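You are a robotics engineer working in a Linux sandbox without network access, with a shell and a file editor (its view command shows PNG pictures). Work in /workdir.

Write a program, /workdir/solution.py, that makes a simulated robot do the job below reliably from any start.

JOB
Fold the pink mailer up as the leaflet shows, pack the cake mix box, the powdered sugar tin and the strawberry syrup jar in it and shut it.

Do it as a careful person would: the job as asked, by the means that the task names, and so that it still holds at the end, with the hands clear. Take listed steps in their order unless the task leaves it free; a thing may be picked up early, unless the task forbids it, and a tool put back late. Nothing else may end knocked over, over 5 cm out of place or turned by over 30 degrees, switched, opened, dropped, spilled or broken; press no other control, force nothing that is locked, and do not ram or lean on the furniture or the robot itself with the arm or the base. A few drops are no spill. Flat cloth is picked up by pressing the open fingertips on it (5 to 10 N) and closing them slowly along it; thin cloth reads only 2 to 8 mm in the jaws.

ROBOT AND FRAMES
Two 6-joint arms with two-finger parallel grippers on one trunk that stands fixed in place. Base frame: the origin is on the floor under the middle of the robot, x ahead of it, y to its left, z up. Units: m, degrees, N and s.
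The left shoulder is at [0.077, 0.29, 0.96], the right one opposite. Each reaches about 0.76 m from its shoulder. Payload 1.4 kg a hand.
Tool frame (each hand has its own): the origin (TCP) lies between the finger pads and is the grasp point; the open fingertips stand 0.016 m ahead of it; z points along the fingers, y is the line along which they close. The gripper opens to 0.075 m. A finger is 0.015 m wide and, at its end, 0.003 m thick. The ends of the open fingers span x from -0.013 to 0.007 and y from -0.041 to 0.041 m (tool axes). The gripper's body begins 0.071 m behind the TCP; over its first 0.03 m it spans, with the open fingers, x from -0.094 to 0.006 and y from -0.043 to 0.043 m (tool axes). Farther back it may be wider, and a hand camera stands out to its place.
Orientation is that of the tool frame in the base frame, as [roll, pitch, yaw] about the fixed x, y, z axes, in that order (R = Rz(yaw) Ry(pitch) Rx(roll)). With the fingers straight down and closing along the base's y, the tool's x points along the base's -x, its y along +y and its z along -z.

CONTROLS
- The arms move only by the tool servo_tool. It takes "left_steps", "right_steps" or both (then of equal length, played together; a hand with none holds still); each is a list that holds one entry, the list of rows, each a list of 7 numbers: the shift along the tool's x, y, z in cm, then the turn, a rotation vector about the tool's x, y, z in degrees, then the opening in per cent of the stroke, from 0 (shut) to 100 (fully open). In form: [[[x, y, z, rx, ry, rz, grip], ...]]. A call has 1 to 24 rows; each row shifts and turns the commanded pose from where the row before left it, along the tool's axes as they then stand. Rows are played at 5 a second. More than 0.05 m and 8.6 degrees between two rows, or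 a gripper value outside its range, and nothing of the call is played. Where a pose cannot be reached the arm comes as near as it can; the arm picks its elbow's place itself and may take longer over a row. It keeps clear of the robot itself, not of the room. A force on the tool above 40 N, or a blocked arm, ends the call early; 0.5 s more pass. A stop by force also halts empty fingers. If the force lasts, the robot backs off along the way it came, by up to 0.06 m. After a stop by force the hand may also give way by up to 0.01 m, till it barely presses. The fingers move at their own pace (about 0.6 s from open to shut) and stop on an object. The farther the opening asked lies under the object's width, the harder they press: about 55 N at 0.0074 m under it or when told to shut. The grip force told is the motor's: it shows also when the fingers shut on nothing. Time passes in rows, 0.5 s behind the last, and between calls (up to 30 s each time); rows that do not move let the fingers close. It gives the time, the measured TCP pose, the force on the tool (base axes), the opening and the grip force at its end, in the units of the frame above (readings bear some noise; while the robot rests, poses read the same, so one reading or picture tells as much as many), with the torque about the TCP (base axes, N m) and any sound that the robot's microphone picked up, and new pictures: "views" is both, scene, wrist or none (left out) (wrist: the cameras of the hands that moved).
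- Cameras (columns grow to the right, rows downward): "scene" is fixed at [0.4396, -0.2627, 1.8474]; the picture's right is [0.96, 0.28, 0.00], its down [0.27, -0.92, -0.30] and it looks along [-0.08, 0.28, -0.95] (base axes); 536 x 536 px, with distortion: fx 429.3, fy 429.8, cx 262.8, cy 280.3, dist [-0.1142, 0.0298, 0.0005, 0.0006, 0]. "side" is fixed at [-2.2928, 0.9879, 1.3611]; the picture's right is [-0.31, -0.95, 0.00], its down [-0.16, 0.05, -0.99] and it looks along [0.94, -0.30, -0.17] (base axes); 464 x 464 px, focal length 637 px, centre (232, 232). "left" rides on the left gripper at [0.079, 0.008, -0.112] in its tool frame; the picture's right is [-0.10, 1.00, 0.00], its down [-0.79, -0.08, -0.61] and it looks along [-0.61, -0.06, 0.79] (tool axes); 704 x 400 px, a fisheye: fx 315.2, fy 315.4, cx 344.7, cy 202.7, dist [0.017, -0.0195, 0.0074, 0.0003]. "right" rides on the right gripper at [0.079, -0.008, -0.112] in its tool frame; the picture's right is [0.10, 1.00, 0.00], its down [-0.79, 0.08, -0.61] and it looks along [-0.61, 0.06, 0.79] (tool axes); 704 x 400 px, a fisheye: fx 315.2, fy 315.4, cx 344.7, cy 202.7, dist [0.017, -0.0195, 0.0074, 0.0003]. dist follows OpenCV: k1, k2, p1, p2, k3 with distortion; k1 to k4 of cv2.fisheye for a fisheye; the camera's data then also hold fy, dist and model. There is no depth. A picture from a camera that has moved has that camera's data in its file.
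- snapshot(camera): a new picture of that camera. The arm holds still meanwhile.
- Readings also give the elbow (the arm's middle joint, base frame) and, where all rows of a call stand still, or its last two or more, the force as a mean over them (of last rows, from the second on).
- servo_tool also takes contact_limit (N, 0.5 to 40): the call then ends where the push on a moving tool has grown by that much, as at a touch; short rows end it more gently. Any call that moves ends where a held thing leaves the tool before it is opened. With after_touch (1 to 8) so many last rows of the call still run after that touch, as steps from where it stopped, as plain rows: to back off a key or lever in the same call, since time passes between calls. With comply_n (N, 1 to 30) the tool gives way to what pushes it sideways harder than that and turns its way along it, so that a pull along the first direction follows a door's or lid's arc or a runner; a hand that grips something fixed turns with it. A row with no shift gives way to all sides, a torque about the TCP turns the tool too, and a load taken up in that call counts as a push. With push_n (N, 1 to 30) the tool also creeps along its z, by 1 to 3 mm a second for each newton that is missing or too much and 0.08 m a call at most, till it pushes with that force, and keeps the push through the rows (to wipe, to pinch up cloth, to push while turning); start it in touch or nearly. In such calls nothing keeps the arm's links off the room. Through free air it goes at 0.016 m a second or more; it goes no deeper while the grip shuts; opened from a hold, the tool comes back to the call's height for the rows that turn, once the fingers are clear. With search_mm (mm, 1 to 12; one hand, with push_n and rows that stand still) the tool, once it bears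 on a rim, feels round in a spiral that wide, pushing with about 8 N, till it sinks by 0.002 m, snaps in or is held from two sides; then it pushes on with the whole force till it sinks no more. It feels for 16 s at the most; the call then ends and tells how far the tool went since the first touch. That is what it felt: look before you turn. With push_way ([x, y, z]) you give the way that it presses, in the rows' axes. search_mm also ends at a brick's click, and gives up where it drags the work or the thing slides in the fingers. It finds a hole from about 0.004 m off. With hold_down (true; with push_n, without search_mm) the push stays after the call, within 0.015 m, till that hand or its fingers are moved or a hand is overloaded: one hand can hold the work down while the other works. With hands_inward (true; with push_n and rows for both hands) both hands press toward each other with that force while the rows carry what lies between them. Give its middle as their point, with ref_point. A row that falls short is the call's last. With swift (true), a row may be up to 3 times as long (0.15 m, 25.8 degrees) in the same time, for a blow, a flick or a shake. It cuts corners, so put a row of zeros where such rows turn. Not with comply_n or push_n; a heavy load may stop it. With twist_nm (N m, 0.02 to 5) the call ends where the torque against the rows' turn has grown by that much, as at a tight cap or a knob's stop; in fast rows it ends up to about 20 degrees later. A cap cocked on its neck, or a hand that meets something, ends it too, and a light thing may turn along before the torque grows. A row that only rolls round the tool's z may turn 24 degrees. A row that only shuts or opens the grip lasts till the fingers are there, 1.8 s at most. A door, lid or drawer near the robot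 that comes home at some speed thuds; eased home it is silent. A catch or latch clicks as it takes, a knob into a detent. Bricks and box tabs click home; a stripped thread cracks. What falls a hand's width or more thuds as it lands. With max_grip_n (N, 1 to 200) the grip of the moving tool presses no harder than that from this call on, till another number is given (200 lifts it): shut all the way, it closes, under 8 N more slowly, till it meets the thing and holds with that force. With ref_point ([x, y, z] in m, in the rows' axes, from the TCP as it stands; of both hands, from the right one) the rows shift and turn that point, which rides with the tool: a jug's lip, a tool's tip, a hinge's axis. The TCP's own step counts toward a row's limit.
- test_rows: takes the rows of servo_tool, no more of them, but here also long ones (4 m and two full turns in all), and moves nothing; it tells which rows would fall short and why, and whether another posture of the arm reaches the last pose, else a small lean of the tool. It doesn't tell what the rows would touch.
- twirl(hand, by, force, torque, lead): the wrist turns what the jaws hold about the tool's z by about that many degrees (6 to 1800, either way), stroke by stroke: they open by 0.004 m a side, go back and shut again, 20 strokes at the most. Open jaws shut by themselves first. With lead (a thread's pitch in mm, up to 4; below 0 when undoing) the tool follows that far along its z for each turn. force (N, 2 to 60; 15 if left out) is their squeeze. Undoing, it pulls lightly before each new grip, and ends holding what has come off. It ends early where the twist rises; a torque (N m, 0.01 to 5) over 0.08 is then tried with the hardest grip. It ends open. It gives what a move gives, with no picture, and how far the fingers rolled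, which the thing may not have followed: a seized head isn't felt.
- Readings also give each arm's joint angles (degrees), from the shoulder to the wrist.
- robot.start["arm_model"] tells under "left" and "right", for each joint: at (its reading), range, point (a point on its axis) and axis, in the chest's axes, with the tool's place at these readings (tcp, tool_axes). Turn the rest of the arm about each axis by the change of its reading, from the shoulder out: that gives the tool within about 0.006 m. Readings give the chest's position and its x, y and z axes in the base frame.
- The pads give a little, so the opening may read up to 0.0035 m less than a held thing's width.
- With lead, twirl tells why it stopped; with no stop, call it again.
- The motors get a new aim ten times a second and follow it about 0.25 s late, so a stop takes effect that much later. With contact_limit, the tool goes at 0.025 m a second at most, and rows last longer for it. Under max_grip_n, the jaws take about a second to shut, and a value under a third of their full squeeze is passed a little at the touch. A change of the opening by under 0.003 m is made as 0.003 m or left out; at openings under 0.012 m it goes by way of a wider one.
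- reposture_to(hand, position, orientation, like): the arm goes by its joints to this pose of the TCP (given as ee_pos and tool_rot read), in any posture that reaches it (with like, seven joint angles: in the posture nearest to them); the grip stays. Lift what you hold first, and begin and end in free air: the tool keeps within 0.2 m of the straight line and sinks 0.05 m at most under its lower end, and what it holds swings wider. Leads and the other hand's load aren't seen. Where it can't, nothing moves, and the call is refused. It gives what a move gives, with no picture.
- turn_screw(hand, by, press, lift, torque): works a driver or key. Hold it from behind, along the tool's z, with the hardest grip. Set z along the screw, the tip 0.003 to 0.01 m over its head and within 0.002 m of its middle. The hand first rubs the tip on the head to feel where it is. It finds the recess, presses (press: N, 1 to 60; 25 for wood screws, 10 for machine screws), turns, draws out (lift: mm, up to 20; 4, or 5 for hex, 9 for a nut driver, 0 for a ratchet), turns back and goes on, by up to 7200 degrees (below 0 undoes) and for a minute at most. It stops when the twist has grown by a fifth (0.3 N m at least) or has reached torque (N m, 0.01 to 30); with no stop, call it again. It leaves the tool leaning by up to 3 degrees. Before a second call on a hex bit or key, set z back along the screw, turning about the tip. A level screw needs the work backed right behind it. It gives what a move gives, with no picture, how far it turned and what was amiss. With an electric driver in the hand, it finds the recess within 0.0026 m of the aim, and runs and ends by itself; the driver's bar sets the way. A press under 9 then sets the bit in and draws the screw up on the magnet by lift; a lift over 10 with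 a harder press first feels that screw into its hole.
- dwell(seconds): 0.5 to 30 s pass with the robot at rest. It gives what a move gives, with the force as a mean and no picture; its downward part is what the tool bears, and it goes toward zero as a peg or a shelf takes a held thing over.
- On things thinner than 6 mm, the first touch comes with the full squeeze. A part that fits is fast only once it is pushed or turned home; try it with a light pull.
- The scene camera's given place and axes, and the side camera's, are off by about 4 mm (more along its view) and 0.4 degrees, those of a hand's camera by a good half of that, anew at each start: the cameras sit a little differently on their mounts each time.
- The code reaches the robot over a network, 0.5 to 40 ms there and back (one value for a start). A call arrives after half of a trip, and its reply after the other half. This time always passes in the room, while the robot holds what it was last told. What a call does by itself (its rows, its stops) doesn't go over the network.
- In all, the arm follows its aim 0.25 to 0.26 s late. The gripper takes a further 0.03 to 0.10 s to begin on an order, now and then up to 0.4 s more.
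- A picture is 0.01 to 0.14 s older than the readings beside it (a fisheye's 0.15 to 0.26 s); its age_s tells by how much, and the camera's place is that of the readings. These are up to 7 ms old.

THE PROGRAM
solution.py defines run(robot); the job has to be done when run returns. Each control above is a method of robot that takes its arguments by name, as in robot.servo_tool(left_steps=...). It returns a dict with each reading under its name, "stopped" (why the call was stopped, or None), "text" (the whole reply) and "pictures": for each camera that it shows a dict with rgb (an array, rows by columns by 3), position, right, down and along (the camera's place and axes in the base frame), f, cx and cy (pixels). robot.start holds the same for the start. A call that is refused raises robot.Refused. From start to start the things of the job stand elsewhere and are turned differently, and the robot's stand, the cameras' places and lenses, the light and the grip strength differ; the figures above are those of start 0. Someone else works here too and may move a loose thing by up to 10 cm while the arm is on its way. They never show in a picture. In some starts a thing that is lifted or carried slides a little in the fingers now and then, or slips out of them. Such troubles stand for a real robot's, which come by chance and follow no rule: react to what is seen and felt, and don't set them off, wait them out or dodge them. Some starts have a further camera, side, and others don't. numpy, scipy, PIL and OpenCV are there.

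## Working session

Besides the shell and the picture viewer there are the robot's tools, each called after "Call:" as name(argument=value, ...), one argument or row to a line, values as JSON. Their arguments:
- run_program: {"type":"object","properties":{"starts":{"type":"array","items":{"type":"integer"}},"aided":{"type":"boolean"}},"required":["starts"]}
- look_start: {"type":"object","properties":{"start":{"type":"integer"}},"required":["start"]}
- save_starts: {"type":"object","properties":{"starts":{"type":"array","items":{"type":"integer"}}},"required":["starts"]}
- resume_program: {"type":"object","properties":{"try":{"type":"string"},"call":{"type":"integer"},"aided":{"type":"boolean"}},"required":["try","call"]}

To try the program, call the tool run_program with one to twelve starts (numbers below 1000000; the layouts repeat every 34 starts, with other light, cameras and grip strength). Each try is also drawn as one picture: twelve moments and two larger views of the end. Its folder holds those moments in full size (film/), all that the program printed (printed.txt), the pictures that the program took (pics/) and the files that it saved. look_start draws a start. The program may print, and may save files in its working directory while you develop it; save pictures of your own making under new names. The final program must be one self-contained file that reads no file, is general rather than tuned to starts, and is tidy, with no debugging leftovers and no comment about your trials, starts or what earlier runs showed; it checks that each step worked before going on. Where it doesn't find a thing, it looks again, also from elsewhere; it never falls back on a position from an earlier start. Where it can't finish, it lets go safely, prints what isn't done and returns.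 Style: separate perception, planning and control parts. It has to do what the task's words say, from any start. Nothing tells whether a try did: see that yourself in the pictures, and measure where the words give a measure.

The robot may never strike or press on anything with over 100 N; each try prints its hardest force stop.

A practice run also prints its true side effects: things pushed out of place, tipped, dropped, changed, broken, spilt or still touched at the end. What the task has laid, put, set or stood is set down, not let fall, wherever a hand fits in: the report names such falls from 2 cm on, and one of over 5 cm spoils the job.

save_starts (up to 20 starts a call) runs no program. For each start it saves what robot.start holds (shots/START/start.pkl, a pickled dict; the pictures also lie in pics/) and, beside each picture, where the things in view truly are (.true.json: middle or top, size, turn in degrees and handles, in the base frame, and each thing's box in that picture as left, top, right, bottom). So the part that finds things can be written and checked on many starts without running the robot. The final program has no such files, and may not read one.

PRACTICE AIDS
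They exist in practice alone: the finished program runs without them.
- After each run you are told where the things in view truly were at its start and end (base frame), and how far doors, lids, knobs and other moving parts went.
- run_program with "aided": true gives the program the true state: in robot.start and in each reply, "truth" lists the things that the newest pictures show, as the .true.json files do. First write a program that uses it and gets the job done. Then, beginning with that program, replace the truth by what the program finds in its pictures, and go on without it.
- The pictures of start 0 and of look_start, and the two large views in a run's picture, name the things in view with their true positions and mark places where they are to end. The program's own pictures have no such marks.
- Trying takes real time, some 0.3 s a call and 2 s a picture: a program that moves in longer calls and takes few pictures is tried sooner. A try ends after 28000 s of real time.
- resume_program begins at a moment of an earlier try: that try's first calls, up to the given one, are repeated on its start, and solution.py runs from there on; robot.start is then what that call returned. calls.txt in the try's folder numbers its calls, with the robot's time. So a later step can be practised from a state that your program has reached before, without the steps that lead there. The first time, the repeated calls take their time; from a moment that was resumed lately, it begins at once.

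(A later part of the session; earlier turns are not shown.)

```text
truly, parts that move: pink mailer front wall turns from 90 (shut) to 0 (open) degrees: 0 at the start, 0 to 154.5 on the way, 89.3 at the end; pink mailer left front ear turns from 90 (shut) to 0 (open) degrees: -0 at the start, -45.2 to 171.4 on the way, 89.6 at the end; pink mailer left outer wall turns from 90 (shut) to 0 (open) degrees: 0 at the start, 0 to 90.3 on the way, 89.6 at the end; pink mailer left wall top turns from 90 (shut) to 0 (open) degrees: 0 at the start, -2.4 to 98.2 on the way, 93.2 at the end; pink mailer back wall turns from 90 (shut) to 0 (open) degrees: -0 at the start, -0.1 to 91.6 on the way, 91 at the end; pink mailer left back ear turns from 90 (shut) to 0 (open) degrees: 0 at the start, 0 to 160.8 on the way, 89.6 at the end; pink mailer left inner wall turns from 90 (shut) to 0 (open) degrees: 0 at the start, 0 to 106 on the way, 86.2 at the end; pink mailer right front ear turns from 90 (shut) to 0 (open) degrees: -0 at the start, -45.2 to 172 on the way, 89.6 at the end

start 275: the program ran to its end; ended at 1036 s after 1004 calls; force stops 0; side effects: none; picture: runs/095_start275/film.png
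truly, at the start (base frame, m): pink mailer middle [0.352, 0.011, 0.741], turned -45.0 degrees; cake mix box middle [0.658, -0.267, 0.766], turned 175.0 degrees; pink mailer inside top [0.354, 0.014, 0.743], turned -45.0 degrees; powdered sugar tin middle [0.686, -0.18, 0.766], turned 160.0 degrees; strawberry syrup jar middle [0.668, -0.094, 0.773], turned 172.0 degrees; pink mailer left outer wall middle [0.249, 0.113, 0.741], turned to 0.0 degrees (shut 90.0, open 0.0); pink mailer left wall top middle [0.221, 0.141, 0.741], turned to 0.0 degrees (shut 90.0, open 0.0); pink mailer left front ear middle [0.184, 0.034, 0.741], turned to -0.0 degrees (shut 90.0, open 0.0); pink mailer right front ear middle [0.376, -0.156, 0.741], turned to -0.0 degrees (shut 90.0, open 0.0); pink mailer left back ear middle [0.328, 0.178, 0.741], turned to 0.0 degrees (shut 90.0, open 0.0); pink mailer left inner wall middle [0.193, 0.169, 0.741], turned to 0.0 degrees (shut 90.0, open 0.0); pink mailer front wall middle [0.279, -0.062, 0.741], turned to 0.0 degrees (shut 90.0, open 0.0); pink mailer back wall middle [0.424, 0.084, 0.741], turned to -0.0 degrees (shut 90.0, open 0.0); pink mailer right outer wall middle [0.454, -0.091, 0.741], turned to 0.0 degrees (shut 90.0, open 0.0); pink mailer right wall top middle [0.483, -0.119, 0.741], turned to 0.0 degrees (shut 90.0, open 0.0); pink mailer right inner wall middle [0.511, -0.147, 0.741], turned to 0.0 degrees (shut 90.0, open 0.0)
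truly, at the end (base frame, m): pink mailer middle [0.377, 0.038, 0.741], turned -88.0 degrees; cake mix box middle [0.379, 0.072, 0.757], turned -177.0 degrees; pink mailer inside top [0.381, 0.038, 0.743], turned -88.0 degrees; powdered sugar tin middle [0.409, 0.004, 0.757], turned 132.0 degrees; strawberry syrup jar middle [0.35, -0.003, 0.764], turned -171.0 degrees; pink mailer left wall top middle [0.373, 0.143, 0.815], turned to 81.4 degrees (shut 90.0, open 0.0); pink mailer left front ear middle [0.336, 0.141, 0.777], turned to 89.6 degrees (shut 90.0, open 0.0); pink mailer left outer wall middle [0.373, 0.146, 0.778], turned to 89.7 degrees (shut 90.0, open 0.0); pink mailer left inner wall middle [0.373, 0.139, 0.78], turned to 98.0 degrees (shut 90.0, open 0.0); pink mailer left lid wing middle [0.374, 0.134, 0.785], turned to 90.3 degrees (shut 90.0, open 0.0); dish towel middle [0.094, 0.657, 0.769], its own corners [[0.218, 0.674, 0.741], [0.069, 0.629, 0.741], [-0.003, 0.54, 0.747], [0.17, 0.721, 0.786]], 16% lying open; pink mailer right wall top middle [0.382, -0.068, 0.814], turned to 92.9 degrees (shut 90.0, open 0.0); pink mailer right outer wall middle [0.382, -0.071, 0.778], turned to 89.6 degrees (shut 90.0, open 0.0); mailer leaflet middle [0.643, 0.463, 0.873], turned -56.0 degrees; pink mailer right lid wing middle [0.382, -0.06, 0.785], turned to 89.2 degrees (shut 90.0, open 0.0); pink mailer right inner wall middle [0.382, -0.064, 0.778], turned to 86.5 degrees (shut 90.0, open 0.0)
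truly, parts that move: pink mailer left outer wall turns from 90 (shut) to 0 (open) degrees: 0 at the start, 0 to 90.4 on the way, 89.7 at the end; pink mailer left wall top turns from 90 (shut) to 0 (open) degrees: 0 at the start, -0.2 to 98.4 on the way, 81.4 at the end; pink mailer left front ear turns from 90 (shut) to 0 (open) degrees: -0 at the start, -55.1 to 171.4 on the way, 89.6 at the end; pink mailer right front ear turns from 90 (shut) to 0 (open) degrees: -0 at the start, -55.1 to 172 on the way, 89.6 at the end; pink mailer left back ear turns from 90 (shut) to 0 (open) degrees: 0 at the start, 0 to 169.8 on the way, 89.6 at the end; pink mailer left inner wall turns from 90 (shut) to 0 (open) degrees: 0 at the start, 0 to 110 on the way, 98 at the end; pink mailer front wall turns from 90 (shut) to 0 (open) degrees: 0 at the start, 0 to 158.1 on the way, 89.3 at the end; pink mailer back wall turns from 90 (shut) to 0 (open) degrees: -0 at the start, -0.1 to 92 on the way, 91 at the end

start 276: the program ran to its end; ended at 1046 s after 1074 calls; force stops 0; side effects: none; picture: runs/095_start276/film.png
truly, at the start (base frame, m): pink mailer middle [0.375, 0.139, 0.741], turned -79.0 degrees; cake mix box middle [0.644, -0.194, 0.766], turned -167.0 degrees; pink mailer inside top [0.379, 0.14, 0.743], turned -79.0 degrees; powdered sugar tin middle [0.644, -0.102, 0.766], turned 178.0 degrees; strawberry syrup jar middle [0.6, -0.026, 0.773], turned -170.0 degrees; pink mailer front wall middle [0.274, 0.119, 0.741], turned to 0.0 degrees (shut 90.0, open 0.0); pink mailer left outer wall middle [0.346, 0.281, 0.741], turned to 0.0 degrees (shut 90.0, open 0.0); pink mailer back wall middle [0.476, 0.159, 0.741], turned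 to -0.0 degrees (shut 90.0, open 0.0); pink mailer left front ear middle [0.249, 0.251, 0.741], turned to -0.0 degrees (shut 90.0, open 0.0); pink mailer left back ear middle [0.448, 0.291, 0.741], turned to 0.0 degrees (shut 90.0, open 0.0); pink mailer left wall top middle [0.339, 0.32, 0.741], turned to 0.0 degrees (shut 90.0, open 0.0); pink mailer right outer wall middle [0.403, -0.003, 0.741], turned to 0.0 degrees (shut 90.0, open 0.0); pink mailer left inner wall middle [0.331, 0.359, 0.741], turned to 0.0 degrees (shut 90.0, open 0.0); pink mailer right front ear middle [0.302, -0.014, 0.741], turned to -0.0 degrees (shut 90.0, open 0.0); pink mailer right back ear middle [0.501, 0.026, 0.741], turned to 0.0 degrees (shut 90.0, open 0.0); pink mailer lid middle [0.575, 0.179, 0.741], turned to 0.0 degrees (shut 90.0, open 0.0)
truly, at the end (base frame, m): pink mailer middle [0.377, 0.059, 0.741], turned -89.0 degrees; cake mix box middle [0.378, 0.092, 0.757], turned -178.0 degrees; pink mailer inside top [0.381, 0.059, 0.743], turned -89.0 degrees; powdered sugar tin middle [0.407, 0.026, 0.757], turned 151.0 degrees; strawberry syrup jar middle [0.351, 0.02, 0.764], turned 120.0 degrees; pink mailer left wall top middle [0.376, 0.164, 0.814], turned to 93.5 degrees (shut 90.0, open 0.0); pink mailer left front ear middle [0.339, 0.164, 0.777], turned to 89.6 degrees (shut 90.0, open 0.0); pink mailer left outer wall middle [0.376, 0.168, 0.778], turned to 89.6 degrees (shut 90.0, open 0.0); pink mailer left lid wing middle [0.376, 0.155, 0.785], turned to 91.2 degrees (shut 90.0, open 0.0); pink mailer left inner wall middle [0.376, 0.16, 0.778], turned to 85.9 degrees (shut 90.0, open 0.0); pink mailer left back ear middle [0.411, 0.165, 0.776], turned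 to 89.6 degrees (shut 90.0, open 0.0); mailer leaflet middle [0.564, 0.532, 0.873], turned -34.0 degrees; pink mailer lid middle [0.378, 0.059, 0.812], turned to 91.0 degrees (shut 90.0, open 0.0); pink mailer front wall middle [0.311, 0.058, 0.778], turned to 89.3 degrees (shut 90.0, open 0.0); pink mailer tuck flap middle [0.314, 0.058, 0.777], turned to 88.7 degrees (shut 90.0, open 0.0); pink mailer right wall top middle [0.379, -0.046, 0.815], turned to 80.8 degrees (shut 90.0, open 0.0)
truly, parts that move: pink mailer front wall turns from 90 (shut) to 0 (open) degrees: 0 at the start, 0 to 156.5 on the way, 89.3 at the end; pink mailer left outer wall turns from 90 (shut) to 0 (open) degrees: 0 at the start, 0 to 90.4 on the way, 89.6 at the end; pink mailer back wall turns from 90 (shut) to 0 (open) degrees: -0 at the start, -0.1 to 92 on the way, 91 at the end; pink mailer left front ear turns from 90 (shut) to 0 (open) degrees: -0 at the start, -49.6 to 171.8 on the way, 89.6 at the end; pink mailer left back ear turns from 90 (shut) to 0 (open) degrees: 0 at the start, 0 to 163.1 on the way, 89.6 at the end; pink mailer left wall top turns from 90 (shut) to 0 (open) degrees: 0 at the start, -0.2 to 98.2 on the way, 93.5 at the end; pink mailer right outer wall turns from 90 (shut) to 0 (open) degrees: 0 at the start, -0.1 to 90.4 on the way, 89.7 at the end; pink mailer left inner wall turns from 90 (shut) to 0 (open) degrees: 0 at the start, 0 to 107.9 on the way, 85.9 at the end

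start 277: the program ran to its end; ended at 700 s after 696 calls; force stops 1, the hardest at 40 N; side effects: none; picture: runs/095_start277/film.png
truly, at the start (base frame, m): pink mailer middle [0.359, 0.242, 0.741], turned -13.0 degrees; cake mix box middle [0.599, -0.016, 0.766], turned 28.0 degrees; pink mailer inside top [0.36, 0.246, 0.743], turned -13.0 degrees; powdered sugar tin middle [0.624, -0.103, 0.766], turned 13.0 degrees; strawberry syrup jar middle [0.686, -0.166, 0.773], turned 25.0 degrees; pink mailer front wall middle [0.335, 0.142, 0.741], turned to 0.0 degrees (shut 90.0, open 0.0); pink mailer left outer wall middle [0.218, 0.275, 0.741], turned to 0.0 degrees (shut 90.0, open 0.0); pink mailer back wall middle [0.382, 0.342, 0.741], turned to -0.0 degrees (shut 90.0, open 0.0); pink mailer left front ear middle [0.204, 0.174, 0.741], turned to -0.0 degrees (shut 90.0, open 0.0); pink mailer left wall top middle [0.179, 0.284, 0.741], turned to 0.0 degrees (shut 90.0, open 0.0); pink mailer left back ear middle [0.25, 0.372, 0.741], turned to 0.0 degrees (shut 90.0, open 0.0); pink mailer left inner wall middle [0.141, 0.293, 0.741], turned to 0.0 degrees (shut 90.0, open 0.0); pink mailer right outer wall middle [0.5, 0.209, 0.741], turned to 0.0 degrees (shut 90.0, open 0.0); pink mailer right front ear middle [0.467, 0.112, 0.741], turned to -0.0 degrees (shut 90.0, open 0.0); pink mailer right back ear middle [0.513, 0.31, 0.741], turned to 0.0 degrees (shut 90.0, open 0.0); pink mailer lid middle [0.405, 0.441, 0.741], turned to 0.0 degrees (shut 90.0, open 0.0)
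truly, at the end (base frame, m): pink mailer middle [0.393, 0.291, 0.742], turned -39.0 degrees; cake mix box middle [0.599, -0.016, 0.766], turned 28.0 degrees; pink mailer inside top [0.396, 0.294, 0.743], turned -39.0 degrees; powdered sugar tin middle [0.624, -0.103, 0.766], turned 13.0 degrees; strawberry syrup jar middle [0.686, -0.166, 0.773], turned 25.0 degrees; pink mailer left inner wall middle [0.222, 0.432, 0.753], turned to 18.7 degrees (shut 90.0, open 0.0); pink mailer left wall top middle [0.251, 0.408, 0.742], turned to 0.0 degrees (shut 90.0, open 0.0); pink mailer left front ear middle [0.228, 0.302, 0.76], turned to -0.8 degrees (shut 90.0, open 0.0); pink mailer left outer wall middle [0.282, 0.383, 0.742], turned to -0.0 degrees (shut 90.0, open 0.0); pink mailer left back ear middle [0.354, 0.455, 0.742], turned to 0.1 degrees (shut 90.0, open 0.0); pink mailer front wall middle [0.332, 0.216, 0.76], turned to 31.5 degrees (shut 90.0, open 0.0); pink mailer back wall middle [0.459, 0.37, 0.742], turned to -0.0 degrees (shut 90.0, open 0.0); pink mailer left lid wing middle [0.428, 0.528, 0.742], turned to 0.0 degrees (shut 90.0, open 0.0); pink mailer lid middle [0.524, 0.449, 0.742], turned to 0.0 degrees (shut 90.0, open 0.0); pink mailer right front ear middle [0.436, 0.13, 0.759], turned to -0.9 degrees (shut 90.0, open 0.0); pink mailer right outer wall middle [0.505, 0.199, 0.742], turned to 0.0 degrees (shut 90.0, open 0.0)
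truly, parts that move: pink mailer front wall turns from 90 (shut) to 0 (open) degrees: 0 at the start, 0 to 63.4 on the way, 31.5 at the end; pink mailer left outer wall turns from 90 (shut) to 0 (open) degrees: 0 at the start, 0 to 0.1 on the way, -0 at the end; pink mailer back wall turns from 90 (shut) to 0 (open) degrees: -0 at the start, -0.1 to 2.7 on the way, -0 at the end; pink mailer left front ear turns from 90 (shut) to 0 (open) degrees: -0 at the start, -6.2 to -0 on the way, -0.8 at the end; pink mailer left wall top turns from 90 (shut) to 0 (open) degrees: 0 at the start, -0.5 to 1.5 on the way, 0 at the end; pink mailer left back ear turns from 90 (shut) to 0 (open) degrees: 0 at the start, 0 to 0.2 on the way, 0.1 at the end; pink mailer left inner wall turns from 90 (shut) to 0 (open) degrees: 0 at the start, 0 to 47.8 on the way, 18.7 at the end; pink mailer right outer wall turns from 90 (shut) to 0 (open) degrees: 0 at the start, -0.1 to 0.1 on the way, 0 at the end

start 279: the program ran to its end; ended at 917 s after 1011 calls; force stops 0; side effects: none; picture: runs/095_start279/film.png
truly, at the start (base frame, m): pink mailer middle [0.436, 0.226, 0.741], turned -51.0 degrees; cake mix box middle [0.542, -0.146, 0.766], turned 39.0 degrees; pink mailer inside top [0.439, 0.228, 0.743], turned -51.0 degrees; powdered sugar tin middle [0.583, -0.227, 0.766], turned 24.0 degrees; strawberry syrup jar middle [0.656, -0.276, 0.773], turned 36.0 degrees; pink mailer front wall middle [0.356, 0.161, 0.741], turned to 0.0 degrees (shut 90.0, open 0.0); small goods board middle [0.592, -0.214, 0.746], turned 36.0 degrees; pink mailer right front ear middle [0.442, 0.057, 0.741], turned to -0.0 degrees (shut 90.0, open 0.0); pink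 mailer left front ear middle [0.272, 0.267, 0.741], turned to -0.0 degrees (shut 90.0, open 0.0); pink mailer right inner wall middle [0.577, 0.052, 0.741], turned to 0.0 degrees (shut 90.0, open 0.0); pink mailer left outer wall middle [0.344, 0.338, 0.741], turned to 0.0 degrees (shut 90.0, open 0.0); pink mailer right outer wall middle [0.527, 0.113, 0.741], turned to 0.0 degrees (shut 90.0, open 0.0); pink mailer right wall top middle [0.552, 0.082, 0.741], turned to 0.0 degrees (shut 90.0, open 0.0); pink mailer left wall top middle [0.319, 0.369, 0.741], turned to 0.0 degrees (shut 90.0, open 0.0); pink mailer left inner wall middle [0.294, 0.4, 0.741], turned to 0.0 degrees (shut 90.0, open 0.0); pink mailer back wall middle [0.516, 0.291, 0.741], turned to -0.0 degrees (shut 90.0, open 0.0)
truly, at the end (base frame, m): pink mailer middle [0.394, 0.124, 0.741], turned -91.0 degrees; cake mix box middle [0.394, 0.159, 0.757], turned 0.0 degrees; pink mailer inside top [0.398, 0.124, 0.743], turned -91.0 degrees; powdered sugar tin middle [0.424, 0.085, 0.757], turned -9.0 degrees; strawberry syrup jar middle [0.364, 0.083, 0.764], turned 62.0 degrees; pink mailer left wall top middle [0.395, 0.229, 0.814], turned to 93.6 degrees (shut 90.0, open 0.0); pink mailer left front ear middle [0.359, 0.23, 0.777], turned to 89.6 degrees (shut 90.0, open 0.0); pink mailer left outer wall middle [0.395, 0.233, 0.778], turned to 89.6 degrees (shut 90.0, open 0.0); pink mailer left lid wing middle [0.396, 0.22, 0.785], turned to 92.5 degrees (shut 90.0, open 0.0); pink mailer left inner wall middle [0.395, 0.226, 0.778], turned to 85.9 degrees (shut 90.0, open 0.0); pink mailer left back ear middle [0.431, 0.229, 0.776], turned to 89.6 degrees (shut 90.0, open 0.0); pink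 mailer front wall middle [0.327, 0.125, 0.778], turned to 89.3 degrees (shut 90.0, open 0.0); pink mailer tuck flap middle [0.33, 0.125, 0.777], turned to 88.7 degrees (shut 90.0, open 0.0); pink mailer lid middle [0.395, 0.124, 0.812], turned to 91.0 degrees (shut 90.0, open 0.0); pink mailer back wall middle [0.46, 0.124, 0.778], turned to 91.0 degrees (shut 90.0, open 0.0)
truly, parts that move: pink mailer front wall turns from 90 (shut) to 0 (open) degrees: 0 at the start, 0 to 149.8 on the way, 89.3 at the end; pink mailer right front ear turns from 90 (shut) to 0 (open) degrees: -0 at the start, -28 to 172 on the way, 89.6 at the end; pink mailer left front ear turns from 90 (shut) to 0 (open) degrees: -0 at the start, -28 to 172 on the way, 89.6 at the end; pink mailer right inner wall turns from 90 (shut) to 0 (open) degrees: 0 at the start, 0 to 135.9 on the way, 87.4 at the end; pink mailer left outer wall turns from 90 (shut) to 0 (open) degrees: 0 at the start, -0.1 to 90.4 on the way, 89.6 at the end; pink mailer right outer wall turns from 90 (shut) to 0 (open) degrees: 0 at the start, -0.5 to 90.4 on the way, 89.6 at the end; pink mailer right wall top turns from 90 (shut) to 0 (open) degrees: 0 at the start, -2.4 to 94.1 on the way, 92 at the end; pink mailer left wall top turns from 90 (shut) to 0 (open) degrees: 0 at the start, -0.2 to 97.9 on the way, 93.6 at the end

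start 280: the program ran to its end; ended at 953 s after 984 calls; force stops 0; side effects: none; picture: runs/095_start280/film.png
truly, at the start (base frame, m): pink mailer middle [0.304, 0.057, 0.741], turned -64.0 degrees; cake mix box middle [0.623, -0.114, 0.766], turned 49.0 degrees; pink mailer inside top [0.307, 0.059, 0.743], turned -64.0 degrees; powdered sugar tin middle [0.677, -0.187, 0.766], turned 34.0 degrees; strawberry syrup jar middle [0.757, -0.223, 0.773], turned 46.0 degrees; pink mailer right front ear middle [0.271, -0.109, 0.741], turned to -0.0 degrees (shut 90.0, open 0.0); pink mailer front wall middle [0.211, 0.013, 0.741], turned to 0.0 degrees (shut 90.0, open 0.0); pink mailer right wall top middle [0.384, -0.109, 0.741], turned to 0.0 degrees (shut 90.0, open 0.0); pink mailer right outer wall middle [0.367, -0.073, 0.741], turned to 0.0 degrees (shut 90.0, open 0.0); pink mailer left outer wall middle [0.241, 0.188, 0.741], turned to 0.0 degrees (shut 90.0, open 0.0); pink mailer right inner wall middle [0.401, -0.144, 0.741], turned to 0.0 degrees (shut 90.0, open 0.0); pink mailer left front ear middle [0.153, 0.135, 0.741], turned to -0.0 degrees (shut 90.0, open 0.0); pink mailer back wall middle [0.397, 0.102, 0.741], turned to -0.0 degrees (shut 90.0, open 0.0); pink mailer left wall top middle [0.223, 0.224, 0.741], turned to 0.0 degrees (shut 90.0, open 0.0); pink mailer left back ear middle [0.336, 0.223, 0.741], turned to 0.0 degrees (shut 90.0, open 0.0); pink mailer left inner wall middle [0.206, 0.259, 0.741], turned to 0.0 degrees (shut 90.0, open 0.0)
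truly, at the end (base frame, m): pink mailer middle [0.368, 0.031, 0.741], turned -88.0 degrees; cake mix box middle [0.368, 0.065, 0.757], turned 3.0 degrees; pink mailer inside top [0.372, 0.031, 0.743], turned -88.0 degrees; powdered sugar tin middle [0.4, 0.002, 0.757], turned 51.0 degrees; strawberry syrup jar middle [0.342, -0.008, 0.764], turned 83.0 degrees; pink mailer left wall top middle [0.365, 0.136, 0.814], turned to 93.6 degrees (shut 90.0, open 0.0); pink mailer left front ear middle [0.328, 0.135, 0.777], turned to 89.6 degrees (shut 90.0, open 0.0); pink mailer left outer wall middle [0.365, 0.14, 0.778], turned to 89.6 degrees (shut 90.0, open 0.0); pink mailer left inner wall middle [0.365, 0.133, 0.778], turned to 85.8 degrees (shut 90.0, open 0.0); pink mailer left lid wing middle [0.366, 0.127, 0.785], turned to 92.8 degrees (shut 90.0, open 0.0); pink mailer left back ear middle [0.401, 0.137, 0.776], turned to 89.6 degrees (shut 90.0, open 0.0); dish towel middle [0.094, 0.657, 0.769], its own corners [[0.218, 0.674, 0.741], [0.069, 0.629, 0.741], [-0.003, 0.54, 0.747], [0.17, 0.721, 0.786]], 16% lying open; pink mailer right wall top middle [0.371, -0.074, 0.815], turned to 79.5 degrees (shut 90.0, open 0.0); pink mailer right front ear middle [0.335, -0.075, 0.777], turned to 89.6 degrees (shut 90.0, open 0.0); pink mailer right outer wall middle [0.371, -0.077, 0.778], turned to 89.7 degrees (shut 90.0, open 0.0); pink mailer right inner wall middle [0.371, -0.07, 0.78], turned to 99.8 degrees (shut 90.0, open 0.0)
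truly, parts that move: pink mailer right front ear turns from 90 (shut) to 0 (open) degrees: -0 at the start, -46.6 to 172 on the way, 89.6 at the end; pink mailer front wall turns from 90 (shut) to 0 (open) degrees: 0 at the start, 0 to 156 on the way, 89.3 at the end; pink mailer right wall top turns from 90 (shut) to 0 (open) degrees: 0 at the start, -0.4 to 94.1 on the way, 79.5 at the end; pink mailer right outer wall turns from 90 (shut) to 0 (open) degrees: 0 at the start, 0 to 90.4 on the way, 89.7 at the end; pink mailer left outer wall turns from 90 (shut) to 0 (open) degrees: 0 at the start, 0 to 90.4 on the way, 89.6 at the end; pink mailer right inner wall turns from 90 (shut) to 0 (open) degrees: 0 at the start, 0 to 109.9 on the way, 99.8 at the end; pink mailer left front ear turns from 90 (shut) to 0 (open) degrees: -0 at the start, -46.6 to 172 on the way, 89.6 at the end; pink mailer back wall turns from 90 (shut) to 0 (open) degrees: -0 at the start, -0 to 92 on the way, 91 at the end

start 282: the program ran to its end; ended at 1151 s after 1081 calls; force stops 0; side effects: none; picture: runs/095_start282/film.png
truly, at the start (base frame, m): pink mailer middle [0.36, 0.146, 0.741], turned -73.0 degrees; cake mix box middle [0.542, -0.156, 0.766], turned 54.0 degrees; pink mailer inside top [0.364, 0.147, 0.743], turned -73.0 degrees; powdered sugar tin middle [0.603, -0.224, 0.766], turned 39.0 degrees; strawberry syrup jar middle [0.686, -0.253, 0.773], turned 51.0 degrees; pink mailer front wall middle [0.262, 0.116, 0.741], turned to 0.0 degrees (shut 90.0, open 0.0); pink mailer right front ear middle [0.302, -0.013, 0.741], turned to -0.0 degrees (shut 90.0, open 0.0); pink mailer left front ear middle [0.223, 0.245, 0.741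], turned to -0.0 degrees (shut 90.0, open 0.0); pink mailer right outer wall middle [0.402, 0.007, 0.741], turned to 0.0 degrees (shut 90.0, open 0.0); pink mailer left outer wall middle [0.317, 0.285, 0.741], turned to 0.0 degrees (shut 90.0, open 0.0); pink mailer back wall middle [0.459, 0.176, 0.741], turned to -0.0 degrees (shut 90.0, open 0.0); pink mailer right wall top middle [0.414, -0.031, 0.741], turned to 0.0 degrees (shut 90.0, open 0.0); pink mailer left wall top middle [0.306, 0.323, 0.741], turned to 0.0 degrees (shut 90.0, open 0.0); pink mailer right back ear middle [0.497, 0.047, 0.741], turned to 0.0 degrees (shut 90.0, open 0.0); pink mailer left back ear middle [0.418, 0.305, 0.741], turned to 0.0 degrees (shut 90.0, open 0.0); pink mailer right inner wall middle [0.426, -0.068, 0.741], turned to 0.0 degrees (shut 90.0, open 0.0)
truly, at the end (base frame, m): pink mailer middle [0.504, 0.153, 0.741], turned -86.0 degrees; cake mix box middle [0.49, 0.184, 0.757], turned 4.0 degrees; pink mailer inside top [0.508, 0.153, 0.743], turned -86.0 degrees; powdered sugar tin middle [0.513, 0.123, 0.757], turned 90.0 degrees; strawberry syrup jar middle [0.465, 0.113, 0.764], turned 49.0 degrees; pink mailer left lid wing middle [0.498, 0.247, 0.843], turned to 94.6 degrees (shut 90.0, open 0.0); pink mailer tuck flap middle [0.454, 0.149, 0.929], turned to 6.9 degrees (shut 90.0, open 0.0); pink mailer left front ear middle [0.461, 0.255, 0.777], turned to 89.6 degrees (shut 90.0, open 0.0); pink mailer left wall top middle [0.497, 0.258, 0.814], turned to 93.0 degrees (shut 90.0, open 0.0); pink mailer left outer wall middle [0.497, 0.261, 0.778], turned to 89.6 degrees (shut 90.0, open 0.0); pink mailer left inner wall middle [0.497, 0.254, 0.778],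 turned to 86.4 degrees (shut 90.0, open 0.0); pink mailer front wall middle [0.438, 0.148, 0.778], turned to 89.4 degrees (shut 90.0, open 0.0); pink mailer left back ear middle [0.533, 0.26, 0.776], turned to 89.6 degrees (shut 90.0, open 0.0); pink mailer lid middle [0.525, 0.154, 0.861], turned to 42.9 degrees (shut 90.0, open 0.0)
truly, parts that move: pink mailer front wall turns from 90 (shut) to 0 (open) degrees: 0 at the start, 0 to 155.1 on the way, 89.4 at the end; pink mailer right front ear turns from 90 (shut) to 0 (open) degrees: -0 at the start, -47 to 172 on the way, 89.6 at the end; pink mailer left front ear turns from 90 (shut) to 0 (open) degrees: -0 at the start, -49.7 to 170.6 on the way, 89.6 at the end; pink mailer right outer wall turns from 90 (shut) to 0 (open) degrees: 0 at the start, -0.1 to 90.4 on the way, 89.6 at the end; pink mailer left outer wall turns from 90 (shut) to 0 (open) degrees: 0 at the start, 0 to 90.4 on the way, 89.6 at the end; pink mailer back wall turns from 90 (shut) to 0 (open) degrees: -0 at the start, -0.2 to 92 on the way, 91.1 at the end; pink mailer right wall top turns from 90 (shut) to 0 (open) degrees: 0 at the start, -0.5 to 90.9 on the way, 88 at the end; pink mailer left wall top turns from 90 (shut) to 0 (open) degrees: 0 at the start, -0.7 to 98.2 on the way, 93 at the end
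```

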